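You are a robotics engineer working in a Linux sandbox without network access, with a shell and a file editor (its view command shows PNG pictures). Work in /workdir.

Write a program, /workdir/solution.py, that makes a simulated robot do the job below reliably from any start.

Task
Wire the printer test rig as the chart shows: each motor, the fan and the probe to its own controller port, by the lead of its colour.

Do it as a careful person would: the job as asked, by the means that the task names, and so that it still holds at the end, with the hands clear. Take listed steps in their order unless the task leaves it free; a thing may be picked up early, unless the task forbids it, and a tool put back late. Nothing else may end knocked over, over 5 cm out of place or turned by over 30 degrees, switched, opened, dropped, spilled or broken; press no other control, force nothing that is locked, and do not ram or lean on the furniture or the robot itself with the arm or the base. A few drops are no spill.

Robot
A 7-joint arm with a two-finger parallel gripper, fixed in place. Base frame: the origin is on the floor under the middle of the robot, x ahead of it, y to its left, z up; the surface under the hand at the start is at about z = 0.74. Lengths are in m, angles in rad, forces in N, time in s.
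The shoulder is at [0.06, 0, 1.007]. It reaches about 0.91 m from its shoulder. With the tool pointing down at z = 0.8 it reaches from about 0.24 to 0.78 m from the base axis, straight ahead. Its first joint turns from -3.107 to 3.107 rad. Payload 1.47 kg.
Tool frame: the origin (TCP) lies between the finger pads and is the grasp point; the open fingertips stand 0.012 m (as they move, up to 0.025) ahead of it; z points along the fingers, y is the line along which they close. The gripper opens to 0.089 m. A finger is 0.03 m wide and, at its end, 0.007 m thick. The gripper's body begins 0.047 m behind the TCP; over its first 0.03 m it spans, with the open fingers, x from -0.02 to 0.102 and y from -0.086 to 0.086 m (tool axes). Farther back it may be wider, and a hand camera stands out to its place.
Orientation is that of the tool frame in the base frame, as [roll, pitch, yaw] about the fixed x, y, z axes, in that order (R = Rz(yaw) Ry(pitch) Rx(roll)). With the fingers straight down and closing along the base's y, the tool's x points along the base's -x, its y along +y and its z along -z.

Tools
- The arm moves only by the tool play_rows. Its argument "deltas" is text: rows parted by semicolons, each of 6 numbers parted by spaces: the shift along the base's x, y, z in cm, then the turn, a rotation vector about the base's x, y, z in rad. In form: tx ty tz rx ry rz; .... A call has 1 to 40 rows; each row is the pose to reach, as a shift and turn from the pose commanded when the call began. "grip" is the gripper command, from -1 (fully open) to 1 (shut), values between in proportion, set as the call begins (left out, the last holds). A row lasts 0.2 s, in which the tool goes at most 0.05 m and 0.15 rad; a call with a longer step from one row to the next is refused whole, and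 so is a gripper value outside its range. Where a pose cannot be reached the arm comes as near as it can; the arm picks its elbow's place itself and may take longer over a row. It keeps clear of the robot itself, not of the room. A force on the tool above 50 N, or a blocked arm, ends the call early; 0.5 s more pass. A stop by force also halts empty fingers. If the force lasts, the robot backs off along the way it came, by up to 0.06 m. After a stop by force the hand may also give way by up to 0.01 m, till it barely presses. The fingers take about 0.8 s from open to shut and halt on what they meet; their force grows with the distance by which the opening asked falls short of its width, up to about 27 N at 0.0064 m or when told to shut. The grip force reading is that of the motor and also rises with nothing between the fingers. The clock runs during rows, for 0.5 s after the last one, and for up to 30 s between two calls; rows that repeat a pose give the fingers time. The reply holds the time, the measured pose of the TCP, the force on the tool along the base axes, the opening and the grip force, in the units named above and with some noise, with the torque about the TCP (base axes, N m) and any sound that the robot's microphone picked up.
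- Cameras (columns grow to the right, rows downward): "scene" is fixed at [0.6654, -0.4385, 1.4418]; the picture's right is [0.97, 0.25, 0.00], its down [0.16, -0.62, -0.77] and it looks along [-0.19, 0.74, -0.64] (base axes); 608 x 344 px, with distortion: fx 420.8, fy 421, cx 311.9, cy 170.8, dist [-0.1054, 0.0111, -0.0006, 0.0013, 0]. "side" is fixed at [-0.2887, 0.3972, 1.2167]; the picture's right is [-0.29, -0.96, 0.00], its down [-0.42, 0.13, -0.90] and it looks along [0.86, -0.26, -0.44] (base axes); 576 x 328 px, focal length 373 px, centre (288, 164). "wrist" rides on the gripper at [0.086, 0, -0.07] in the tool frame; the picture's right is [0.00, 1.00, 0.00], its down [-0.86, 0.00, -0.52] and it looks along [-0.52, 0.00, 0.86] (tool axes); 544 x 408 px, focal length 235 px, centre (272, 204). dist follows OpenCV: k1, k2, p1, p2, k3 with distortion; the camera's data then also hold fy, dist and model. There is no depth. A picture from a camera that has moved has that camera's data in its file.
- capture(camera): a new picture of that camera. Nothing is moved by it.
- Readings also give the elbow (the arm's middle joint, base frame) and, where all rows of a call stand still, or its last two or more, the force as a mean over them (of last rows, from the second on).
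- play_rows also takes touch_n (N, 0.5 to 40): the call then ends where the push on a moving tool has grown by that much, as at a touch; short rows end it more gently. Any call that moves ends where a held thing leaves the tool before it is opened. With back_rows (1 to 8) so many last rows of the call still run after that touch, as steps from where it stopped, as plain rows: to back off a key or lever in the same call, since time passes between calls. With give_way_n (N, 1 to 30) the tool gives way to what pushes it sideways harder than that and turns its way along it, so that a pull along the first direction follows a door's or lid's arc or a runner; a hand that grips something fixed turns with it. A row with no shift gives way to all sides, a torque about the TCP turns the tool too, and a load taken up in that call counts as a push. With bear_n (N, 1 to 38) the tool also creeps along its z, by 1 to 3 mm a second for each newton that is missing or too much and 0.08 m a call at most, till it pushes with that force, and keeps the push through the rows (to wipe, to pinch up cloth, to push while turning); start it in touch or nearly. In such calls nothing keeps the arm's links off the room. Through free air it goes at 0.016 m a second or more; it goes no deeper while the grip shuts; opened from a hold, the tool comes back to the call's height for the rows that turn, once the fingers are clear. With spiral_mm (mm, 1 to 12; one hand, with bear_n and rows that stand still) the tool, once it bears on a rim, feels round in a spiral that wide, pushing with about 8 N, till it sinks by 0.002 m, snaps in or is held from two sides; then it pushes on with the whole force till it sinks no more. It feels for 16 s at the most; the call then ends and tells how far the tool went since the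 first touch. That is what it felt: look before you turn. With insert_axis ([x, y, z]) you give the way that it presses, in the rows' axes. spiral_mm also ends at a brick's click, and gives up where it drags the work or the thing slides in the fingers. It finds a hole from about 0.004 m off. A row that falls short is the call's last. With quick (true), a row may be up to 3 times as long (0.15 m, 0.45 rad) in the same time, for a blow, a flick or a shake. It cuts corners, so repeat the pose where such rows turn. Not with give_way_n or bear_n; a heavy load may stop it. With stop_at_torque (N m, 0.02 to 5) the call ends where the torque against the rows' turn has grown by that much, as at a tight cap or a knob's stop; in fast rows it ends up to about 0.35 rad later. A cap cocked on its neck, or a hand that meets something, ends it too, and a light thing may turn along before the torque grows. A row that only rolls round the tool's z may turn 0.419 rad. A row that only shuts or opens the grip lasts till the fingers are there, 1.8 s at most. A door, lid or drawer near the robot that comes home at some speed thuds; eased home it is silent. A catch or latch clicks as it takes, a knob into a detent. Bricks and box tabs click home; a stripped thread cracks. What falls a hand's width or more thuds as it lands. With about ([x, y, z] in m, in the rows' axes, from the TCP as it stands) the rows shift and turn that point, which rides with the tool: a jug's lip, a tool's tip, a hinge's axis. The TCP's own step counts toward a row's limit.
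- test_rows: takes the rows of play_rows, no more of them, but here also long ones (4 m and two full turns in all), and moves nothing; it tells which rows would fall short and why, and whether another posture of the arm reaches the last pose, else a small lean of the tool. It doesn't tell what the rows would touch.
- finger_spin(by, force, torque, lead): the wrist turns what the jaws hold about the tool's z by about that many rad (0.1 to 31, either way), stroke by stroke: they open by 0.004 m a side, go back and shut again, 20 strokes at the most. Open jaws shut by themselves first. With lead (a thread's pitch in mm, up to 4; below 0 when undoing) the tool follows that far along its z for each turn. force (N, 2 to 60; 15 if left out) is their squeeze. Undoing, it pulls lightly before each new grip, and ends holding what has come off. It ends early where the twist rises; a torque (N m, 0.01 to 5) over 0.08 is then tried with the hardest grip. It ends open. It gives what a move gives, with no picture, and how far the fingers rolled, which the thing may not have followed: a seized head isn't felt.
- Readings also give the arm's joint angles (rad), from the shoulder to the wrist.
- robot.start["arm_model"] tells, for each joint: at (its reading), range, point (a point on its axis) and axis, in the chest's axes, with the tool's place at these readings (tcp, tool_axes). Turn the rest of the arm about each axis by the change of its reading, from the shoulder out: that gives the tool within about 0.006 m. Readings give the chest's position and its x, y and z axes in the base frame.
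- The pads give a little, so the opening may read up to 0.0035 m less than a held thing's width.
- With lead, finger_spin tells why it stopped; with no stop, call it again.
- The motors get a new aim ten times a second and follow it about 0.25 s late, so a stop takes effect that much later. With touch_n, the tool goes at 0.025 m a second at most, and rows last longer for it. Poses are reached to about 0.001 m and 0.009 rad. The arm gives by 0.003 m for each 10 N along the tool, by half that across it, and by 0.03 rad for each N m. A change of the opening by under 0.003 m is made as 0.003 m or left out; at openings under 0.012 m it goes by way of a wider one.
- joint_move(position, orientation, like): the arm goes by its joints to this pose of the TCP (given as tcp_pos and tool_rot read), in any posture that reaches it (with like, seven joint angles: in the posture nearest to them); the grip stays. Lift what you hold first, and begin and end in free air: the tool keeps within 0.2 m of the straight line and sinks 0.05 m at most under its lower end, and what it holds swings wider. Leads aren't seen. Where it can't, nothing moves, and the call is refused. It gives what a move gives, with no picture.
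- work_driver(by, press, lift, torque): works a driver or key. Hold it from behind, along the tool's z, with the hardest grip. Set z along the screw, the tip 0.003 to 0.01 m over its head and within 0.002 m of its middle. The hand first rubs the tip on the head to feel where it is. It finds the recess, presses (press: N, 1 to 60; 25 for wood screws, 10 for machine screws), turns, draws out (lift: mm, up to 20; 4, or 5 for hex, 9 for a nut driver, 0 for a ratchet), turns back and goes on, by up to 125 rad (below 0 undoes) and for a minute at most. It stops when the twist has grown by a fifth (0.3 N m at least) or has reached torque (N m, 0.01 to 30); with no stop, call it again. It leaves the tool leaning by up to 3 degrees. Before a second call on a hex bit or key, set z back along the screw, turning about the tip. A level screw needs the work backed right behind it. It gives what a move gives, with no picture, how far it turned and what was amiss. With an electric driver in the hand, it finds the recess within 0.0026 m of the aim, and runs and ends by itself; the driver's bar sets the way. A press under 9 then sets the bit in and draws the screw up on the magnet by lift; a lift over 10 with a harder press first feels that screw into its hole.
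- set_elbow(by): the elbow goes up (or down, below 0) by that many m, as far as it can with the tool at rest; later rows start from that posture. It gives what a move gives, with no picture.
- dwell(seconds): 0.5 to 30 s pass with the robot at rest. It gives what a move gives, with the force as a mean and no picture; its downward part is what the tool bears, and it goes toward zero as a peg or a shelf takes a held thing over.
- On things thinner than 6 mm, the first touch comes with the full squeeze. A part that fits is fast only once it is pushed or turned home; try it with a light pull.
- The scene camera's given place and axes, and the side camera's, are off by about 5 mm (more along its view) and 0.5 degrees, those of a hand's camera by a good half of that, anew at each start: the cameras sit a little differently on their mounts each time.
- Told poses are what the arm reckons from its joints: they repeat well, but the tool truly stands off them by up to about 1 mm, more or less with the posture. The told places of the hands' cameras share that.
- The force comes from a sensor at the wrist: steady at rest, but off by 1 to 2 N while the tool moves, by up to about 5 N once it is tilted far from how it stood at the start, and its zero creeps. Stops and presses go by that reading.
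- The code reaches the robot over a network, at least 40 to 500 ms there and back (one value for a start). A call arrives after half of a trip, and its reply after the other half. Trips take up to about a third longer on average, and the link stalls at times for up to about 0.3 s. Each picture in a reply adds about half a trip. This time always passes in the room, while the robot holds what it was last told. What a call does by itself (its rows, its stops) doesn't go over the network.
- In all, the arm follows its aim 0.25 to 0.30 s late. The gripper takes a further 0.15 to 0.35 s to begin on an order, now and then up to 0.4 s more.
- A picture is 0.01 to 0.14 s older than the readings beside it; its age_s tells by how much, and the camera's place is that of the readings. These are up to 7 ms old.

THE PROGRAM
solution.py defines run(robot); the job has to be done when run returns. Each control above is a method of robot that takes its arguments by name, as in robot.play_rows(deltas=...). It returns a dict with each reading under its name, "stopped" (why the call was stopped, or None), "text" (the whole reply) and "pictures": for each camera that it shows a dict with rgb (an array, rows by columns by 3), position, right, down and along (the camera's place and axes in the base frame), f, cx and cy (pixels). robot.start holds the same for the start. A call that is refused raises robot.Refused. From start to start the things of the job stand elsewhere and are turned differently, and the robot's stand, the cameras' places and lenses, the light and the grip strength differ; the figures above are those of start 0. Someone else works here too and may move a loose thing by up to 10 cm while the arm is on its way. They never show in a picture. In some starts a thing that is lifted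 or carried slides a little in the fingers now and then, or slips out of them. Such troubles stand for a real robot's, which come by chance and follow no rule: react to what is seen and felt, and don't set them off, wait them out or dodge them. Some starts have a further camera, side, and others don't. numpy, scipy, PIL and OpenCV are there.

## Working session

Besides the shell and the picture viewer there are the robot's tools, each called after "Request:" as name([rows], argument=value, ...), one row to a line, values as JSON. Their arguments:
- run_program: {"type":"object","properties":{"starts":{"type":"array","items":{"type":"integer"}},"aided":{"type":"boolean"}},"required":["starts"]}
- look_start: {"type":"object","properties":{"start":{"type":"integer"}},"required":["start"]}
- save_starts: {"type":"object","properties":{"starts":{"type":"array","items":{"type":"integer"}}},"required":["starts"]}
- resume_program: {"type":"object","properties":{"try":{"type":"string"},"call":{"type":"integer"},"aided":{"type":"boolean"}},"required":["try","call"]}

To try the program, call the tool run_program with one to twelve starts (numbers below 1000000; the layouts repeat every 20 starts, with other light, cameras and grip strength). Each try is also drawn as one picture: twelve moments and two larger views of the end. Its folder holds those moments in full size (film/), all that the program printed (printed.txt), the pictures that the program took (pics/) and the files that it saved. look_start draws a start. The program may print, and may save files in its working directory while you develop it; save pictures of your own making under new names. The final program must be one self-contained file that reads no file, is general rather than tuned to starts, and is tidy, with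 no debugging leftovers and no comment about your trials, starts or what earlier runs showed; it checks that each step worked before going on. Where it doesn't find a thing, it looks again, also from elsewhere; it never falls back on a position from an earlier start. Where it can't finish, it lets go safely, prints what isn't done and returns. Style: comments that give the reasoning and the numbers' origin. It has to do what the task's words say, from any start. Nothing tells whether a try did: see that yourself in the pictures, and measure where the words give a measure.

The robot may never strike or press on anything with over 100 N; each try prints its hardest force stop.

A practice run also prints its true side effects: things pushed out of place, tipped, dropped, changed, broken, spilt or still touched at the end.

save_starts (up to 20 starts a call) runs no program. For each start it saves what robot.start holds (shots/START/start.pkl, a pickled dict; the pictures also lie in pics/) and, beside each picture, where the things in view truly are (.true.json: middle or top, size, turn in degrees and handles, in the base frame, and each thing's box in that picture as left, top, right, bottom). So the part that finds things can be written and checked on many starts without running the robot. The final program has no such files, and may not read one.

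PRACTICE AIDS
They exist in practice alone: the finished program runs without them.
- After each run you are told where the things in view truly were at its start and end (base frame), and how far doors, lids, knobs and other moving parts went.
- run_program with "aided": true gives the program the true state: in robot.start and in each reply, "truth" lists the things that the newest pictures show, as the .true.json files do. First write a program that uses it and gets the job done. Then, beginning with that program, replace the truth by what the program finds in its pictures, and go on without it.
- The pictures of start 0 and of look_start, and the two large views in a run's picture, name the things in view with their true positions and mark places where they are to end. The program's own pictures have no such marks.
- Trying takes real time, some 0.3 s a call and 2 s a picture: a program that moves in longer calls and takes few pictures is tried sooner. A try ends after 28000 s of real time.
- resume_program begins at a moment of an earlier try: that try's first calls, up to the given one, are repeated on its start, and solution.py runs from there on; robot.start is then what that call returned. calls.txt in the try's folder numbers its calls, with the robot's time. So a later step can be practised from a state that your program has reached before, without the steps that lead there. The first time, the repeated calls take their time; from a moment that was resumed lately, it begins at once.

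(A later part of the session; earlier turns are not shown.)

```bash
cd /workdir && cat src/a_model.py src/b_arm.py src/c_view.py
```

```text
"""Wire the printer test rig: six leads, each from its device to its controller port."""
from collections import namedtuple
from itertools import permutations

import cv2
import numpy as np
from scipy.optimize import least_squares
from scipy.spatial.transform import Rotation

# ---------------------------------------------------------------------------- the things
# Lengths are in m. Those of the rig and the plugs are measured in rectified close-ups.
# Rig frame: origin on the bench under the middle of the controller's front, x into the
# sockets, y to the left, z up. All seven fronts lie in the plane x = 0.

# The chart, line by line: lead -> (name, y of its controller port, y of its device).
CHART = {'red': ('X', 0.085, 0.310), 'green': ('Y', 0.051, 0.235), 'blue': ('Z', 0.017, 0.160),
         'yellow': ('E', -0.017, -0.160), 'black': ('FAN', -0.051, -0.235),
         'white': ('PROBE', -0.085, -0.310)}
# How the labels' colour bars look (sRGB); matching is blind to gain and offset.
BAR = {'red': (175, 35, 35), 'green': (45, 135, 65), 'blue': (45, 75, 175),
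       'yellow': (215, 175, 40), 'black': (35, 35, 35), 'white': (225, 225, 220)}
ROUND_HOLE = {'black': 0.0061, 'white': 0.0041}     # diameters; the others are oblong
SOCKETS = [(colour, end) for colour in CHART for end in ('port', 'device')]
SOCKET_Z, FRONT_LABEL_Z, RIG_TOP, TOP_LABEL_X = 0.026, 0.0108, 0.0424, 0.0147
BENCH_Z = 0.74                                      # as told; refined by sight and touch

# Tool frame: where the nearly shut fingers end, and how wide and thick they are there.
TIP_Z, FINGER_HALF, FINGER_THICK, FULL_OPEN = 0.025, 0.015, 0.007, 0.089
GAP = 0.0035            # between each open finger and the plug


def socket_y(socket):
    colour, end = socket
    return CHART[colour][1 if end == 'port' else 2]


class Trouble(Exception):
    """A step did not work; the text says what was seen or felt."""


# ---------------------------------------------------------------------------- geometry

def frame(x=0.0, y=0.0, z=0.0, yaw=0.0, pitch=0.0, roll=0.0):
    """A pose as a 4 x 4 matrix. Positive pitch dips the x axis."""
    pose = np.eye(4)
    pose[:3, :3] = Rotation.from_euler('xyz', [roll, pitch, yaw]).as_matrix()
    pose[:3, 3] = x, y, z
    return pose


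def apply(pose, points):
    return np.asarray(points, float) @ pose[:3, :3].T + pose[:3, 3]


def inverse(pose):
    return np.linalg.inv(pose)


def raised(pose, by):
    return frame(z=by) @ pose


def wrap(angle):
    return (angle + np.pi) % (2 * np.pi) - np.pi


def yaw_of(pose):
    """The heading of a pose's x axis, from its y axis, so that pitch does not enter."""
    return np.arctan2(-pose[0, 1], pose[1, 1])


def turn_between(a, b):
    return Rotation.from_matrix(b[:3, :3] @ a[:3, :3].T).as_rotvec()


def hand(lean=0.0):
    """The tool with fingers down and camera behind; lean tips the fingers forward."""
    return frame(pitch=np.pi - lean)


def corners(xs, ys, zs):
    return np.array([(x, y, z) for x in xs for y in ys for z in zs], float)


# ---------------------------------------------------------------------------- the arm

class Arm:
    """Moves by poses in the base frame and keeps the latest readings."""

    def __init__(self, robot):
        self.robot = robot
        self.state = robot.start
        self.clicks = 0
        model = robot.start['arm_model']
        joints = np.array(model['point'])
        self.shoulder = joints[1] + robot.start['chest position']
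        # Joint 6 lies wrist_back behind the TCP and wrist_side off the tool's axis.
        along = np.array(model['tool_axes'][2])
        to_wrist = joints[5] - model['tcp']
        self.wrist_back = -to_wrist @ along
        self.wrist_side = np.linalg.norm(to_wrist + self.wrist_back * along)
        self.stretch = (np.linalg.norm(joints[3] - joints[1])
                        + np.linalg.norm(joints[5] - joints[3]))
        self.park_spot = self.pose[:3, 3].copy()

    @property
    def pose(self):
        roll, pitch, yaw = self.state['tool_rot']
        return frame(*self.state['tcp_pos'], yaw, pitch, roll)

    @property
    def opening(self):
        return self.state['gripper_width']

    @property
    def force(self):
        return np.array(self.state['wrist_force'], float)

    def slack(self, pose):
        """How much farther out the wrist could go at this pose of the tool."""
        along = pose[:3, 2]
        wrist = pose[:3, 3] - self.wrist_back * along - self.shoulder
        ahead = wrist @ along
        aside = np.linalg.norm(wrist - ahead * along) - self.wrist_side
        return self.stretch - np.hypot(ahead, aside)

    def twist(self, pose):
        """The hand's heading against the direction in which the arm reaches out."""
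        x, y = pose[:2, 3] - self.shoulder[:2]
        return wrap(yaw_of(pose) - np.arctan2(y, x))

    def _row(self, target, share=1.0):
        here = self.pose
        row = np.r_[100 * (target[:3, 3] - here[:3, 3]), turn_between(here, target)] * share
        return ' '.join('%.5f' % value for value in row)

    def move(self, target, stride=0.04, rest=1, opening=None, **options):
        """Go straight to a pose, by at most stride a row; returns why it stopped, if it did."""
        here = self.pose
        steps = max(np.linalg.norm(target[:3, 3] - here[:3, 3]) / stride,
                    np.linalg.norm(turn_between(here, target)) / 0.12)
        steps = int(np.clip(np.ceil(steps), 1, 40 - rest))
        rows = [self._row(target, min(1.0, k / steps)) for k in range(1, steps + rest + 1)]
        if opening is not None:
            options['grip'] = float(np.clip(1 - 2 * opening / FULL_OPEN, -1, 1))
        self.state = self.robot.play_rows(deltas='; '.join(rows), **options)
        self.clicks += 'snap' in str(self.state.get('heard'))
        return self.state['stopped']

    def grip(self, opening):
        """Set the fingers; five rows cover their delay and their travel."""
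        self.move(self.pose, rest=4, opening=opening)

    def settle(self, target, within=0.0003):
        """A move ends up to 1 mm off its aim, so make up for what the readings show."""
        for _ in range(3):
            if np.linalg.norm(target[:3, 3] - self.pose[:3, 3]) < within:
                break
            self.move(target)

    def can_follow(self, path):
        reply = self.robot.test_rows(deltas='; '.join(self._row(pose) for pose in path))
        return 'would fall short' not in reply

    def change_posture(self, side):
        """Take a plain posture, elbow up, from which the hand turns left (1) or right (-1).

        Joint 7 meets its two limits just where the hand points away from the shoulder, so
        to get from one side of that heading to the other it has to go the long way round.
        """
        x, y = self.park_spot[:2] - self.shoulder[:2]
        bearing = np.arctan2(y, x)
        # 0.36 m out and 0.33 m up: joint_move's 0.2 m of play stays short of the chart.
        spot = apply(frame(*self.shoulder[:2], BENCH_Z + 0.33, bearing), (0.36, 0, 0))
        wound = np.sign(self.state['joint angles'][6])
        self.move(raised(self.pose, 0.06))
        self.move(frame(*spot, bearing + wound * max(abs(self.twist(self.pose)), 1.0)) @ hand())
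        try:
            self.state = self.robot.joint_move(
                position=[float(value) for value in spot],
                orientation=[np.pi, 0.0, float(wrap(bearing + side + np.pi))],
                like=[float(bearing), -0.3, 0.0, 2.0, 0.0, 1.45, side * (np.pi - 1.0)])
        except self.robot.Refused:
            for twist in (wound * 2.4, side * 2.4, side * 1.0):
                self.move(frame(*spot, bearing + twist) @ hand())

    def prepare(self, path):
        """Bring the arm into a posture from which it can follow the path; says if it can."""
        if min(self.slack(pose) for pose in path) < 0:
            return False
        if self.can_follow(path):
            return True
        twists = [self.twist(pose) for pose in path]
        side = 1 if min(twists) + max(twists) > 0 else -1
        for attempt in (side, -side):
            self.change_posture(attempt)
            if self.can_follow(path):
                return True
        return False

    def travel(self, target, **options):
        """Go to a pose in free air, in whichever posture reaches it; says if it got there."""
        if not self.prepare([target]):
            return False
        stopped = self.move(target, **options)
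        if stopped:
            raise Trouble('stopped in free air: %s' % stopped)
        return True


# ---------------------------------------------------------------------------- pictures

class View:
    """One picture and its camera. `fix` corrects the told place of the camera."""

    def __init__(self, picture, fix=None, mount=None, opening=None):
        self.rgb = np.ascontiguousarray(picture['rgb'])
        self.told = np.eye(4)
        axes = np.column_stack([picture['right'], picture['down'], picture['along']])
        self.told[:3, :3] = Rotation.from_matrix(axes).as_matrix()
        self.told[:3, 3] = picture['position']
        self.focal = np.array([picture['f'], picture.get('fy') or picture['f']])
        # The told centre counts from the picture's corner, arrays from the first pixel's middle.
        self.centre = np.array([picture['cx'], picture['cy']]) - 0.5
        self.dist = picture.get('dist')
        self.fix = np.eye(4) if fix is None else fix
        self.tool = None if mount is None else self.told @ inverse(mount)
        self.opening = opening

    @property
    def pose(self):
        return self.told @ self.fix

    def project(self, points):
        """Pixel positions; points behind the camera land far outside the picture."""
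        local = apply(inverse(self.pose), points)
        flat = np.clip(local[..., :2] / np.maximum(local[..., 2:], 1e-3), -20, 20)
        if self.dist is not None:
            # The radial terms suffice for a first fix; they hold out to about 45 degrees.
            square = np.minimum((flat ** 2).sum(-1, keepdims=True), 1.0)
            flat = flat * (1 + self.dist[0] * square + self.dist[1] * square ** 2)
        return self.centre + self.focal * flat

    def hit(self, pixels, z):
        """Where the rays through these pixels meet the level z (for the wrist camera)."""
        flat = (np.asarray(pixels, float) - self.centre) / self.focal
        rays = np.concatenate([flat, np.ones_like(flat[..., :1])], -1) @ self.pose[:3, :3].T
        reach = (z - self.pose[2, 3]) / np.minimum(rays[..., 2:], -1e-3)
        return self.pose[:3, 3] + rays * reach

    def sample(self, image, points, outside=0.0):
        """An image of this view, read at a 2-D array of points in space."""
        pixels = self.project(points).astype(np.float32)
        return cv2.remap(image, pixels, None, cv2.INTER_LINEAR,
                         borderMode=cv2.BORDER_CONSTANT, borderValue=(outside,) * 4)

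    def cover(self, solids, grow=0):
        """The mask of convex solids, each given by its corners."""
        mask = np.zeros(self.rgb.shape[:2], np.uint8)
        for solid in solids:
            hull = cv2.convexHull(np.round(16 * self.project(solid)).astype(np.int32))
            cv2.fillConvexPoly(mask, hull, 1, shift=4)
        if grow:
            mask = cv2.dilate(mask, np.ones((2 * grow + 1,) * 2, np.uint8))
        return mask > 0

    def gripper_mask(self):
        """What the gripper hides: per side the finger, its carrier and its links; the body."""
        if self.tool is None:
            return np.zeros(self.rgb.shape[:2], bool)
        inner = self.opening / 2
        # The tips swing back along an arc as the fingers open, by 13 mm in all.
        tip = TIP_Z - 0.013 * (max(self.opening - 0.015, 0) / 0.074) ** 2
        outlines = ([(0, 0), (0.007, 0), (0, 0.05), (0.010, 0.05)],
                    [(0, 0.018), (0.012, 0.018), (0, 0.045), (0.015, 0.045)],
                    [(0, 0.043), (0.021, 0.043), (0, 0.085), (0.05, 0.085)])
        solids = [apply(self.tool, [(x, side * (inner + out), tip - back)
                                    for x in (-half, half) for out, back in outline])
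                  for side in (1, -1) for outline, half in zip(outlines, (0.016, 0.016, 0.02))]
        mask = self.cover(solids, grow=2)
        mask[int(0.89 * len(mask)):] = True
        return mask


def grid(pose, xs, ys):
    """Points of a pose's x-y plane: columns go along x, rows along y."""
    x, y = np.meshgrid(xs, ys)
    return apply(pose, np.stack([x, y, np.zeros_like(x)], -1))


def spaced(half, step):
    count = int(round(half / step))
    return np.arange(-count, count + 1) * step
```

```bash
cd /workdir && cat src/g_job.py src/z_dev.py src/y_log.py
```

```text
# ---------------------------------------------------------------------------- the job

CARRY_Z = 0.05          # a carried plug's middle above the bench: it clears the plugged-in ones


def hold_for(lean):
    """The tool in the plug's frame: fingers 3 mm behind the body's front, 1 mm above its foot."""
    sin, cos = np.sin(lean), np.cos(lean)
    return frame(-0.003 - TIP_Z * sin - FINGER_HALF * cos, 0,
                 -0.005 + TIP_Z * cos + FINGER_HALF * sin) @ hand(lean)


# Points on the hand's hull: the fingertips, the knuckles of the nearly shut gripper, the camera.
HAND_POINTS = np.vstack([corners((-FINGER_HALF, FINGER_HALF), (-0.018, 0.018), (TIP_Z,)),
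                         corners((-0.022, 0.022), np.linspace(-0.068, 0.068, 9), (-0.045,)),
                         corners(np.linspace(0.03, 0.104, 5), np.linspace(-0.048, 0.048, 7), (-0.045,))])


class Job:
    def __init__(self, robot):
        self.robot = robot
        self.arm = Arm(robot)
        self.fix = np.eye(4)
        self.mount = inverse(self.arm.pose) @ View(robot.start['pictures']['wrist']).told
        self.rig = None
        self.wired = set()
        self.failures = Failures()

    # ------------------------------------------------------------------------ looking

    def look(self):
        picture = self.robot.capture(camera='wrist')['pictures']['wrist']
        return View(picture, self.fix, self.mount, self.arm.opening)

    def leaning(self, spot, least=0.0):
        """The hand at this spot, tipped forward as far as its reach asks for."""
        for lean in np.arange(least, 0.6, 0.05):
            if self.arm.slack(spot @ hand(lean)) > 0.012:
                break
        return spot @ hand(lean)

    def look_from(self, spot, lean=0.0, **options):
        return self.look() if self.arm.travel(self.leaning(spot, lean), **options) else None

    def search_views(self):
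        """The pictures at hand, then new ones from high up, ever farther to both sides."""
        for picture in self.robot.start['pictures'].values():
            yield View(picture)
        x, y = self.robot.start['tcp_pos'][:2]
        for swing in (0.0, 0.6, -0.6, 1.2, -1.2):
            view = self.look_from(frame(z=BENCH_Z + 0.35, yaw=np.arctan2(y, x) + swing) @ frame(0.45))
            if view:
                yield view

    def find_rig(self):
        self.arm.move(frame(z=max(0, BENCH_Z + 0.34 - self.arm.pose[2, 3])) @ self.arm.pose,
                      opening=FULL_OPEN)
        for view in self.search_views():
            score, guess = spot_controller(view)
            if score < 0.6:
                continue
            # Check it from above the height of the chart (0.29 m) before going any lower.
            view = self.look_from(guess @ frame(-0.16, 0, 0.34))
            score, guess = spot_controller(view) if view else (0, None)
            if score > 0.7:
                return guess
        raise Trouble('the controller is nowhere in sight')

    def measure_rig(self):
        self.rig = self.find_rig()
        self.arm.park_spot = apply(self.rig, (-0.2, 0, 0))
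        views = [self.look_from(self.rig @ frame(-0.09, 0, 0.15))]
        for margin in (0.012, 0.005):
            self.rig, self.fix, count, miss = adjust(views, self.rig, self.fix, margin)
        for x, y, z, yaw, lean in ((-0.05, 0, 0.095, 0.5, 0), (-0.06, 0.235, 0.095, 0, 0.35),
                                   (-0.06, 0.19, 0.11, 0, 0), (-0.06, 0, 0.095, 0, 0.45),
                                   (-0.05, 0, 0.095, -0.5, 0), (-0.06, -0.19, 0.11, 0, 0),
                                   (-0.06, -0.235, 0.095, 0, 0.35)):
            view = self.look_from(self.rig @ frame(x, y, z, yaw), lean)
            if view:
                views.append(view)
        for margin in (0.006, 0.003):
            self.rig, self.fix, count, miss = adjust(views, self.rig, self.fix, margin)

    def survey(self):
        """Three views that take in the bench before the rig, the nearest first."""
        side = 1 if apply(inverse(self.rig), self.arm.pose[:3, 3])[1] < 0 else -1
        sights = []
        for y in (-0.25, 0.0, 0.25)[::side]:
            # Tipped back by 0.22 rad the camera sees 0.28 m of bench, past the open fingers.
            spots = [self.rig @ frame(-0.09 - 0.04 * k, y * (1 - 0.6 * k), 0.2) @ hand(-0.22) for k in np.linspace(0, 1, 11)]
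            spot = next((spot for spot in spots if self.arm.slack(spot) > 0.012), spots[-1])
            if self.arm.travel(spot, opening=FULL_OPEN):
                sights.append(Sight(self.look(), self.rig))
        return sights

    # ------------------------------------------------------------------------ holding

    def seat(self, socket):
        return self.rig @ frame(0, socket_y(socket), SOCKET_Z)

    def seated_poses(self, colour):
        return [self.seat(socket) for socket in self.wired if socket[0] == colour]

    def clear_of_rig(self, pose):
        points = apply(inverse(self.rig) @ pose, HAND_POINTS)
        return not any(((points > solid.min(0)) & (points < solid.max(0))).all(1).any() for solid in rig_solids())

    def feasible(self, pose, margin):
        return self.arm.slack(pose) > margin and self.clear_of_rig(pose)

    def choose_hold(self, plug, step):
        """The plainest way to take a plug to its goal: (grasp, hold, the goal's pose) or None.

        The hand may lean forward for reach, and a round plug may go in rolled. Where the plug
        is only set down again, the hand may also lean sideways or face the other way.
        """
        leans, rolls = np.arange(0, 0.53, 0.04), (0, 0.1, -0.1, 0.2, -0.2, 0.3, -0.3, 0.4, -0.4)
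        if step.socket:
            options = [(lean, 0, 0, roll) for lean in leans for roll in (rolls if plug.colour in ROUND_HOLE else (0,))]
            goal = self.seat(step.socket)
        else:
            options = [(lean, roll, flip, 0) for lean in leans for roll in rolls for flip in (0, np.pi)]
            goal = step.spot
        shape = SHAPE[plug.colour]
        for margin in (0.02, 0.006):
            for lean, roll, flip, twist in sorted(options, key=lambda o: o[0] + 2 * abs(o[1]) + 0.2 * o[2] + 0.6 * abs(o[3])):
                hold = frame(-shape.length / 2, yaw=flip) @ frame(shape.length / 2 + 0.005 * (flip > 0)) @ hold_for(lean)
                # A rolled hand is higher, so that its lower finger just clears the bench.
                lift = (shape.width / 2 + GAP + FINGER_THICK) * abs(np.sin(roll))
                grasp = plug.pose @ frame(z=lift, roll=roll) @ hold
                hold = raised(hold, lift)
                end = goal @ frame(roll=twist)
                if (self.feasible(grasp, margin) and self.feasible(raised(grasp, CARRY_Z), margin)
                        and self.arm.slack(end @ frame(0.005) @ hold) > margin
                        and self.clear_of_rig(end @ frame(-0.001) @ hold)):
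                    return grasp, hold, end
        return None

    # ------------------------------------------------------------------------ handling

    def close_look(self, plug):
        """The plug as seen from just above; it is followed if it has been moved a little."""
        for _ in range(3):
            spot = raised(plug.pose, 0.075)
            tilts = sorted(((lean, roll) for lean in np.arange(0, 0.6, 0.1) for roll in np.arange(-5, 6) * 0.1),
                           key=lambda tilt: np.hypot(*tilt))
            poses = (raised(spot @ frame(roll=roll) @ hand(lean), up) for up in (0, 0.04) for lean, roll in tilts)
            pose = next((pose for pose in poses if self.feasible(pose, 0.012)), None)
            if pose is None or not self.arm.travel(pose, opening=0.05):
                raise Trouble('cannot look at the %s plug' % plug.colour)
            sight = Sight(self.look(), self.rig)
            found = find_plugs([sight], plug.colour, self.seated_poses(plug.colour), body_middle(plug))
            if not found:
                raise Trouble('the %s plug is no longer where it was' % plug.colour)
            last, plug = plug, min(found, key=lambda other: np.linalg.norm(body_middle(other) - body_middle(plug)))
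            if np.linalg.norm(plug.pose[:3, 3] - last.pose[:3, 3]) < 0.008:
                break
        return plug

    def pick(self, plug, grasp):
        """Close the fingers on a plug; returns how much higher than planned they hold it."""
        arm, width = self.arm, SHAPE[plug.colour].width
        arm.move(raised(grasp, 0.03), opening=width + 2 * GAP, rest=2)
        stopped = arm.move(grasp, touch_n=4)
        high = arm.pose[2, 3] - grasp[2, 3]
        if high > 0.005:
            raise Trouble('the fingers landed on something %.4f' % high)
        if stopped:
            arm.move(raised(arm.pose, 0.001))
        arm.grip(0)
        if arm.opening > width + 0.002:
            # Most likely a cable beside the plug is caught too; pass over its 4 mm.
            print('wide', arm.opening)
            arm.grip(width + 2 * GAP)
            arm.move(raised(grasp, 0.0045))
            arm.grip(0)
        high = arm.pose[2, 3] - grasp[2, 3]
        print('  grip', bool(stopped), round(high, 4), arm.opening)
        if abs(arm.opening - width) > 0.002:
            raise Trouble('the fingers closed to %.4f' % arm.opening)
        return high

    def carry(self, target, width):
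        """Move a held plug, but never tug at its lead."""
        stopped = self.arm.move(target, touch_n=6)
        self.log_force('carry')
        if abs(self.arm.opening - width) > 0.002:
            raise Trouble('the plug has slipped out %s %s' % (self.arm.opening, stopped))
        if stopped:
            raise Trouble('the lead holds back: %s' % stopped[:70])

    def log_force(self, what):
        if np.linalg.norm(self.arm.force) > 2.5:
            print('  force', what, self.arm.force, self.arm.state['ft_torque'])

    def depth(self, seat, hold):
        """Where the front of the held plug's body is, in the socket's frame."""
        return (inverse(seat) @ self.arm.pose @ inverse(hold))[:3, 3]

    def press(self, seat, force, **options):
        """Push along the socket's axis, then take the load off again."""
        arm, axis = self.arm, seat[:3, 0]
        arm.move(arm.pose, rest=2, bear_n=force, insert_axis=[float(value) for value in axis], **options)
        print('  press', force, arm.state.get('heard'), arm.force, arm.state.get('mean force'), arm.state.get('the tool went since the first touch'), str(arm.state['stopped'])[17:60])
        load = -arm.force @ axis
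        if load > 4:
            arm.move(frame(*(-axis * (0.0005 + 0.00015 * load))) @ arm.pose)

    def insert(self, socket, seat, hold):
        arm, shape = self.arm, SHAPE[socket[0]]
        before = seat @ frame(-shape.nose - 0.005) @ hold
        self.carry(before, shape.width)
        arm.settle(before)
        self.note('before', socket, hold)
        clicks = arm.clicks
        arm.move(seat @ frame(-shape.nose + 0.005) @ hold, touch_n=3)
        print('  touch', (1000 * self.depth(seat, hold)).round(1))
        self.press(seat, 24, spiral_mm=4)
        print('  depth', (1000 * self.depth(seat, hold)).round(1), arm.force)
        if arm.clicks == clicks and self.depth(seat, hold)[0] > -0.005:
            self.note('short', socket, hold)
            self.push_home(seat, hold, shape)
        if arm.clicks == clicks:
            self.note('failed', socket, hold)
            raise Trouble('no click')

    def push_home(self, seat, hold, shape):
        """Push a plug that is in its socket from behind, where it cannot slide in the fingers."""
        arm = self.arm
        lean = np.arcsin(np.clip(hold[0, 2], -1, 1))
        behind = seat @ frame(-shape.length - 0.006, 0, -2 * FINGER_HALF * np.sin(lean)) @ hold_for(lean)
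        arm.grip(shape.width + 2 * GAP)
        arm.move(behind, touch_n=6)
        arm.grip(0.008)
        self.press(seat, 38)

    def set_down(self, spot, hold, width):
        """Lower a held plug till it lies on the bench."""
        self.carry(raised(spot, 0.02) @ hold, width)
        self.arm.move(raised(spot, 0.0005) @ hold, touch_n=3)

    def note(self, *args):
        pass

    def let_go(self, width):
        self.arm.grip(width + 2 * GAP)
        self.arm.move(raised(self.arm.pose, 0.05))

    def transfer(self, step):
        plug = self.close_look(step.plug)
        shape = SHAPE[plug.colour]
        choice = self.choose_hold(plug, step)
        if not choice:
            raise Trouble('out of reach')
        grasp, hold, goal = choice
        lifted = raised(grasp, CARRY_Z - 0.006)
        above = goal @ frame(-shape.nose - 0.012) if step.socket else goal
        above = raised(above, self.rig[2, 3] + CARRY_Z - goal[2, 3])
        if not self.arm.prepare([lifted, grasp, lifted, above @ hold, goal @ hold]):
            raise Trouble('no posture carries the plug to its goal')
        self.arm.move(lifted)
        self.open_to = shape.width
        hold = raised(hold, self.pick(plug, grasp))
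        self.note('picked', (plug.colour, 'x'), hold)
        try:
            self.carry(lifted, shape.width)
            self.carry(above @ hold, shape.width)
            if step.socket:
                self.insert(step.socket, goal, hold)
                self.wired.add(step.socket)
            else:
                self.set_down(goal, hold, shape.width)
        except Trouble:
            self.put_back(hold, shape)
            raise

    def put_back(self, hold, shape):
        """Lay a plug that is still held on the bench, clear of the sockets."""
        if abs(self.arm.opening - shape.width) > 0.002:
            return
        here = inverse(self.rig) @ self.arm.pose @ inverse(hold)
        x, y, z = here[:3, 3]
        back = self.rig @ frame(min(x, -shape.nose - 0.012), y, z, yaw_of(here))
        self.arm.move(back @ hold, touch_n=10)
        self.arm.move(raised(back, 0.0065 - z) @ hold, touch_n=3)

    def loose_plugs(self, sights, colour):
        missing = 2 - len(self.seated_poses(colour))
        return find_plugs(sights, colour, self.seated_poses(colour))[:missing] if missing else []

    def next_step(self, plan):
        for step in plan.steps():
            if self.choose_hold(step.plug, step):
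                return step
            # Out of reach or badly turned: bring it to where it can be taken properly.
            middle, yaw = plan.place(step.plug)
            spot = self.rig @ frame(min(middle[0], -0.09), middle[1] - 0.07 * np.sign(middle[1]), 0.006, np.clip(yaw, -0.6, 0.6))
            if self.choose_hold(step.plug, Step(step.plug, None, spot)):
                return Step(step.plug, None, spot)
        raise Trouble('no plug can be taken')

    def wire_all(self):
        for count in range(28):
            sights = self.survey()
            if len(self.wired) == len(SOCKETS):
                break
            plugs = {colour: self.loose_plugs(sights, colour) for colour in CHART}
            print('SURVEY', count, {colour[:3]: len(plugs[colour]) for colour in CHART if len(plugs[colour]) + len(self.seated_poses(colour)) < 2})
            plan = Plan(sights, self.rig, plugs, self.wired, self.failures)
            step = self.next_step(plan)
            print('MOVE', step.plug.colour, plan.place(step.plug)[0], np.degrees(plan.place(step.plug)[1]).round(), '->', step.socket[1] if step.socket else apply(inverse(self.rig), step.spot[:3, 3])[:2])
            try:
                self.transfer(step)
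            except Trouble as trouble:
                print('TROUBLE', trouble)
                self.failures.add(step.plug)
            self.let_go(SHAPE[step.plug.colour].width)

import pickle
np.set_printoptions(precision=3,suppress=True,linewidth=200)
STD={'time','tcp_pos','tool_rot','wrist_force','ft_torque','gripper_width','gripper_force','joint angles','elbow','chest position','chest axes','text','pictures','truth'}
def run(robot):
    j=Job(robot); N=[]
    def note(what,socket,hold):
        v=j.look(); N.append(dict(what=what,socket=socket,hold=hold,view=v.__dict__,rig=j.rig,state={k:x for k,x in j.arm.state.items() if k!='pictures'}))
    j.note=note
    try:
        j.measure_rig(); print('rig',j.rig[:3,3],yaw_of(j.rig)); j.wire_all()
        print('DONE',len(j.wired),j.arm.state['time'])
    except Exception:
        import traceback; print(traceback.format_exc())
    pickle.dump(N,open('notes.pkl','wb'))

_log=open('log.txt','w')
def print(*a):
    _log.write(' '.join(str(x) for x in a)+'\n'); _log.flush()
```

```bash
cd /workdir && cat src/d_rig.py src/e_leads.py src/f_find.py
```

```text
# ---------------------------------------------------------------------------- the rig

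MARK_STEP = 0.0003      # grain of the rectified patches; about half a pixel in a close-up


def paint(kind, socket, x, y):
    """The look of a socket, its 'front' label or its 'top' label; x runs right, y down."""
    colour, end = socket
    image = np.empty(x.shape + (3,), np.float32)
    image[:] = (65, 63, 64) if end == 'port' else (115, 112, 110)

    def box(width, height, down=0.0):
        return (abs(x) < width / 2) & (abs(y - down) < height / 2)

    if kind == 'hole':
        if colour in ROUND_HOLE:
            beyond = np.hypot(x, y) - ROUND_HOLE[colour] / 2
            rim, hole = beyond < 0.0008, beyond < 0
        else:
            rim, hole = box(0.0142, 0.0102), box(0.0126, 0.0086)
        image[rim], image[hole] = (135, 125, 115), (50, 38, 22)
        return image
    width, height = (0.026, 0.013) if kind == 'front' else (0.03 if end == 'port' else 0.04, 0.02)
    light = 0.85 if kind == 'front' else 1.0
    letters = len(CHART[colour][0])
    image[box(width, height)] = light * np.array((225, 222, 216))
    image[box(width, 0.28 * height, 0.36 * height)] = light * np.array(BAR[colour])
    # A grey block stands for the lettering.
    lettering = box(min(0.8 * width, 0.4 * height * letters), 0.38 * height, -0.15 * height)
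    image[lettering] = light * 165
    return image


class Mark:
    """A socket or a label: where it is on the rig, and a template of it."""

    def __init__(self, kind, socket):
        self.kind, self.socket = kind, socket
        y = socket_y(socket)
        if kind == 'top':
            self.pose = frame(TOP_LABEL_X, y, RIG_TOP, yaw=-np.pi / 2, roll=np.pi)
            half = (0.0165 if socket[1] == 'port' else 0.0225, 0.0125)
        else:
            z = SOCKET_Z if kind == 'hole' else FRONT_LABEL_Z
            self.pose = frame(0, y, z, yaw=-np.pi / 2, roll=-np.pi / 2)
            half = (0.0155, 0.0075) if kind == 'front' else (0.010, 0.007)
        self.xs, self.ys = spaced(half[0], MARK_STEP), spaced(half[1], MARK_STEP)
        x, y = np.meshgrid(self.xs, self.ys)
        shifts = np.array([-1, 0, 1]) * MARK_STEP / 3
        smooth = np.mean([paint(kind, socket, x + i, y + j) for i in shifts for j in shifts], 0)
        self.template = cv2.GaussianBlur(smooth, (0, 0), 1.7)

    def find(self, view, hidden, rig, margin):
        """The pixel at which the view shows this mark, or None."""
        pose = rig @ self.pose
        if view.sample(hidden, grid(pose, self.xs[::4], self.ys[::4]), 1.0).max() > 0.5:
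            return None
        points = grid(pose, spaced(self.xs[-1] + margin, MARK_STEP),
                      spaced(self.ys[-1] + margin, MARK_STEP))
        patch = view.sample(view.rgb.astype(np.float32), points)
        score = cv2.matchTemplate(patch, self.template, cv2.TM_CCOEFF_NORMED)
        row, column = np.unravel_index(score.argmax(), score.shape)
        inside = 0 < row < score.shape[0] - 1 and 0 < column < score.shape[1] - 1
        if not inside or score[row, column] < 0.8:      # true matches reach 0.85 to 0.98
            return None
        shift = [(index + summit(*line[index - 1:index + 2]) - len(line) // 2) * MARK_STEP
                 for index, line in ((column, score[row]), (row, score[:, column]))]
        return view.project(apply(pose, shift + [0.0]))


def summit(before, middle, after):
    """The top of the parabola through three neighbouring values, from the middle one."""
    return 0.5 * (before - after) / min(before - 2 * middle + after, -1e-9)


MARKS = [Mark(kind, socket) for kind in ('hole', 'front', 'top') for socket in SOCKETS]


def find_marks(view, rig, margin):
    hidden = view.gripper_mask().astype(np.float32)
    found = [(mark, mark.find(view, hidden, rig, margin)) for mark in MARKS]
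    return [(mark, pixel) for mark, pixel in found if pixel is not None]


def spot_controller(view):
    """Search a picture for the controller's row of six top labels: (score, rig frame)."""
    step, half = 0.003, 0.6

    def features(image):
        red, green, blue = np.moveaxis(image.astype(np.float32), -1, 0)
        return np.dstack([(red + green + blue) / 3, 2 * (red - green), 2 * (green - blue)])

    x, y = np.meshgrid(spaced(0.1065, step / 3), spaced(0.0135, step / 3))
    strip = np.zeros(x.shape + (3,), np.float32)
    nearest = np.argmin([abs(x + line[1]) for line in CHART.values()], 0)
    for index, (colour, line) in enumerate(CHART.items()):
        strip[nearest == index] = paint('top', (colour, 'port'), x + line[1], y)[nearest == index]
    strip = features(cv2.GaussianBlur(strip, (0, 0), 2.0)[1::3, 1::3])
    # Search round the place that the camera looks at, kept within the arm's ring of work.
    level = BENCH_Z + RIG_TOP
    aim = view.hit(view.centre, level)
    bearing = np.arctan2(aim[1], aim[0])
    middle = frame(z=level, yaw=bearing) @ frame(0.6)
    image = features(cv2.GaussianBlur(view.rgb, (0, 0), 0.6))
    ticks = spaced(half, step)
    best = (-1.0, None)
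    for turn in np.radians(np.arange(-90, 91, 3)):      # the sockets face the robot's side
        plane = middle @ frame(yaw=turn - np.pi / 2, roll=np.pi)
        top = view.sample(image, grid(plane, ticks, ticks))
        score = cv2.matchTemplate(top, strip, cv2.TM_CCOEFF_NORMED)
        row, column = np.unravel_index(score.argmax(), score.shape)
        if score[row, column] > best[0]:
            spot = apply(plane, (ticks[column + strip.shape[1] // 2],
                                 ticks[row + strip.shape[0] // 2], 0))
            best = (score[row, column],
                    frame(spot[0], spot[1], BENCH_Z, bearing + turn) @ frame(-TOP_LABEL_X))
    return best


def adjust(views, rig, fix, margin):
    """Fit the rig's pose and the wrist camera's true mounting to the marks in all views."""
    sightings = []
    for view in views:
        view.fix = fix
        found = find_marks(view, rig, margin)
        if found:
            sightings.append((view, np.array([mark.pose[:3, 3] for mark, _ in found]),
                              np.array([pixel for _, pixel in found])))
    count = sum(len(pixels) for _, _, pixels in sightings)
    if count < 5:
        raise Trouble('too few labels of the rig in sight')

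    def misses(x):
        errors = []
        for view, points, pixels in sightings:
            view.fix = frame(*x[4:])
            errors.append((view.project(apply(frame(*x[:4]), points)) - pixels).ravel())
        # What is told (bench height, mounting to 3 mm and 0.3 degrees) holds the rest in place.
        return np.concatenate(errors + [[(x[2] - BENCH_Z) / 0.005], x[4:7] / 0.003, x[7:] / 0.005])

    start = np.r_[rig[:3, 3], yaw_of(rig), fix[:3, 3],
                  Rotation.from_matrix(fix[:3, :3]).as_euler('xyz')[::-1]]
    x = least_squares(misses, start, loss='soft_l1', f_scale=0.5, x_scale=0.001).x
    miss = np.median(abs(misses(x)[:2 * count]))
    return frame(*x[:4]), frame(*x[4:]), count, miss


# ---------------------------------------------------------------------------- the leads

# Plug frame: origin in the middle of the body's front, x toward the nose, z up.
# Per lead: the body's length, width and height, the nose's length and width, and the length
# and the root radius of the sleeve that guards the cable.
Shape = namedtuple('Shape', 'length width height nose nose_width sleeve sleeve_radius')
SHAPE = dict.fromkeys(CHART, Shape(0.027, 0.015, 0.012, 0.012, 0.012, 0.011, 0.0036))
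SHAPE['black'] = Shape(0.026, 0.012, 0.012, 0.010, 0.0055, 0.011, 0.0036)
SHAPE['white'] = Shape(0.026, 0.012, 0.012, 0.014, 0.0035, 0.011, 0.0036)
CABLE_RADIUS = 0.002
OCTAGON = np.array([(0, np.cos(k * np.pi / 4), np.sin(k * np.pi / 4)) for k in range(8)])


def ramp(value, low, high):
    """0 at low and 1 at high, which may lie either way round."""
    return np.clip((value - low) / (high - low), 0, 1)


def lead_colours(view, rig):
    """For each lead, how much each pixel is of its colour (0 to 1); also 'wood'.

    Colours are taken as log ratios to the bench's own, which cancels light and colour cast.
    Each ramp straddles the half-way point between the wood's cluster and the lead's.
    """
    image = cv2.GaussianBlur(view.rgb.astype(np.float32), (0, 0), 0.6) + 8
    bench = view.cover([apply(rig, corners((-0.3, -0.005), (-0.45, 0.45), (0,)))])
    bench &= ~view.gripper_mask()
    wood = np.median(image[bench] if bench.sum() > 5000 else image[:200].reshape(-1, 3), 0)
    red, light, blue = np.moveaxis(np.log(image / wood), -1, 0)
    reddish, bluish = red - light, blue - light
    plain = ramp(abs(reddish + 0.15), 0.45, 0.25) * ramp(bluish, 0.75, 0.6)
    grey = plain * ramp(bluish, 0.17, 0.35)
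    blue = ramp(bluish, 0.58, 0.82)
    return {'red': ramp(reddish, 0.2, 0.45),
            'green': ramp(reddish, -0.35, -0.65) * ramp(bluish, 0.5, 0.3),
            'blue': blue,
            'yellow': ramp(bluish, -0.18, -0.38) * ramp(abs(reddish + 0.05), 0.35, 0.2),
            # Where blue blends into wood, the pixels look white.
            'white': grey * ramp(light, -0.4, -0.2) * (1 - cv2.dilate(blue, np.ones((5, 5), np.uint8))),
            'black': np.maximum(grey * ramp(light, -0.25, -0.45), plain * ramp(light, -0.8, -1.15)),
            'wood': ramp(bluish, 0.33, 0.23) * ramp(bluish, -0.33, -0.23)
            * ramp(abs(reddish), 0.33, 0.23) * ramp(light, -1.2, -0.9)}


def ring(x, radius):
    return OCTAGON * radius + (x, 0, 0)


def body_solid(shape, swell=0.0):
    wide, high = shape.width / 2 + swell, shape.height / 2 + swell
    return corners((-shape.length - swell, swell), (-wide, wide), (-high, high))


def plug_solids(shape, swell=0.0):
    """What has the lead's colour, as convex pieces: the body, the sleeve, 8 mm of cable."""
    root, end = -shape.length, -shape.length - shape.sleeve
    thin = CABLE_RADIUS + swell
    return [body_solid(shape, swell),
            np.vstack([ring(root, shape.sleeve_radius + swell), ring(end, thin + 0.0006)]),
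            np.vstack([ring(end, thin), ring(end - 0.008, thin)])]


class Outline:
    """Scores poses of a plug by how much of its colour their outline takes in."""
    FINE = 3        # outlines are drawn on pixels this many times finer

    def __init__(self, view, evidence, around):
        self.view = view
        box = view.project(around + corners(*[(-0.04, 0.04)] * 2, (-0.012, 0.012)))
        size = np.array(evidence.shape[::-1])
        self.corner = np.clip(np.floor(box.min(0)), 0, size - 2).astype(int)
        far = np.clip(np.ceil(box.max(0)), self.corner + 2, size).astype(int)
        crop = evidence[self.corner[1]:far[1], self.corner[0]:far[0]].astype(np.float32)
        self.evidence = cv2.resize(crop, None, fx=self.FINE, fy=self.FINE)
        # Sums are given in mm2 at the plug, so that near and far views can be compared.
        depth = apply(inverse(view.pose), around)[2]
        self.unit = (1000 * depth / view.focal[0] / self.FINE) ** 2

    def mask(self, pose, solids):
        mask = np.zeros(self.evidence.shape, np.uint8)
        for solid in solids:
            fine = (self.view.project(apply(pose, solid)) - self.corner + 0.5) * self.FINE - 0.5
            hull = cv2.convexHull(np.round(16 * np.clip(fine, -9999, 9999)).astype(np.int32))
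            cv2.fillConvexPoly(mask, hull, 1, shift=4)
        return mask

    def score(self, pose, solids):
        mask = self.mask(pose, solids)
        return self.unit * cv2.mean(self.evidence, mask)[0] * cv2.countNonZero(mask)


def climb(score, start, steps, rounds=4):
    """Pattern search: try each coordinate's step both ways, and halve the steps when stuck."""
    best, steps = np.array(start, float), np.array(steps, float)
    top = score(best)
    for _ in range(rounds):
        for _ in range(12):
            before = top
            for shift in np.vstack([np.diag(steps), -np.diag(steps)])[np.tile(steps > 0, 2)]:
                value = score(best + shift)
                if value > top:
                    best, top = best + shift, value
            if top == before:
                break
        steps /= 2
    return best, top




def rig_solids():
    """The controller and the six devices with what stands on them, in the rig frame."""
    solids = [corners((0, 0.11), (-0.109, 0.109), (0, RIG_TOP))]
    for _, _, y in CHART.values():
        solids.append(corners((0, 0.085), (y - 0.027, y + 0.027), (0, RIG_TOP)))
        solids.append(corners((0.03, 0.085), (y - 0.023, y + 0.023), (RIG_TOP, 0.105)))
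    return solids


class Sight:
    """A view with its pixels sorted by lead; what the gripper or the rig covers is left out."""

    def __init__(self, view, rig):
        self.view, self.rig = view, rig
        self.colours = lead_colours(view, rig)
        self.open = ~view.gripper_mask()
        # The gaps between the boxes lie in deep shadow, so the row counts as one block.
        row = corners((0, 0.11), (-0.338, 0.338), (0, RIG_TOP))
        self.clear = self.open & ~view.cover([apply(rig, solid) for solid in rig_solids() + [row]], 1)

    def evidence(self, colour, where):
        """+1 for the lead's colour, -1 for bare wood, a little less than 0 for anything else."""
        own = self.colours[colour]
        return ((own - np.maximum(self.colours['wood'], 0.2) * (1 - own)) * where).astype(np.float32)

    def thick_spots(self, evidence):
        """Places before the rig where the colour is wider than two cables side by side."""
        step = 0.001
        points = grid(raised(self.rig, 0.006) @ frame(-0.19), spaced(0.2, step), spaced(0.45, step))
        disc = cv2.getStructuringElement(cv2.MORPH_ELLIPSE, (13, 13)).astype(np.float32)
        level = cv2.filter2D(self.view.sample(evidence, points), -1, disc / disc.sum())
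        level = cv2.GaussianBlur(level, (0, 0), 3)
        peaks = (level > 0.3) & (level >= cv2.dilate(level, np.ones((15, 15), np.uint8)))
        return sorted(zip(level[peaks], points[peaks]), key=lambda spot: -spot[0])[:8]


def tally(sights, names, masks):
    """The share of pixels of the named colours within one mask per sight."""
    masks = [mask & sight.clear for sight, mask in zip(sights, masks)]
    count = sum(mask.sum() for mask in masks)
    return sum(sight.colours[name][mask].sum() for sight, mask in zip(sights, masks)
               for name in names) / max(count, 20)


Plug = namedtuple('Plug', 'colour pose fill')


def body_middle(plug):
    return apply(plug.pose, (-SHAPE[plug.colour].length / 2, 0, 0))


def fit_plug(sights, evidences, colour, spot):
    """The plug that lies with its body's middle near a spot, or None if that is no plug."""
    shape = SHAPE[colour]
    outlines = [Outline(sight.view, evidence, spot) for sight, evidence in zip(sights, evidences)]
    outlines = [outline for outline in outlines if outline.evidence.max() > 0.5]

    def pose_of(x):
        return frame(spot[0] + x[0], spot[1] + x[1], spot[2], x[2]) @ frame(shape.length / 2)

    def score(x):
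        # Colours bleed or shrink at their edges; a free swell keeps that from shifting the fit.
        pose, solids = pose_of(x), plug_solids(shape, np.clip(x[3], -0.001, 0.0015))
        return sum(outline.score(pose, solids) for outline in outlines)

    start = max(((0, 0, turn, 0) for turn in np.arange(12) * np.pi / 12), key=score)
    best, _ = climb(score, start, (0.003, 0.003, 0.15, 0), 2)
    # The body looks the same from both ends; only the sleeve and the cable tell them apart.
    best, _ = max((climb(score, best + (0, 0, flip, 0), (0.002, 0.002, 0.08, 0), 2) for flip in (0, np.pi)),
                  key=lambda fit: fit[1])
    pose = pose_of(climb(score, best, (0.001, 0.001, 0.04, 0.0006), 3)[0])

    def masks(solids):
        return [sight.view.cover([apply(pose, solid) for solid in solids]) for sight in sights]

    core = masks([body_solid(shape, -0.0015)])
    halo = [far & ~near for far, near in zip(masks([body_solid(shape, 0.007)]), masks(plug_solids(shape, 0.002)))]
    fill = tally(sights, [colour], core)
    # A plug is of its own colour but for a cable across it, and wood shows round it.
    if (fill > 0.5 and tally(sights, ['wood'], core) < 0.15
            and tally(sights, ['wood'], halo) > 0.3 and tally(sights, [colour], halo) < 0.3):
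        return Plug(colour, pose, fill)
    return None


def find_plugs(sights, colour, known=(), near=None):
    """The loose plugs of a lead, clearest first; those at the known poses are left out."""
    solids = [apply(pose, solid) for pose in known for solid in plug_solids(SHAPE[colour], 0.002)]
    evidences = [sight.evidence(colour, sight.clear & ~sight.view.cover(solids)) for sight in sights]
    spots = sorted((spot for sight, evidence in zip(sights, evidences)
                    for spot in sight.thick_spots(evidence)), key=lambda spot: -spot[0])
    tried, plugs = [], []
    for _, spot in spots:
        if any(np.linalg.norm(spot - other) < 0.013 for other in tried):
            continue
        if near is not None and np.linalg.norm(spot - near) > 0.03:
            continue
        plug = fit_plug(sights, evidences, colour, spot)
        tried.append(spot)
        if plug and all(np.linalg.norm(body_middle(plug) - body_middle(other)) > 0.011 for other in plugs):
            tried.append(body_middle(plug))
            plugs.append(plug)
    return sorted(plugs, key=lambda plug: -plug.fill)
```

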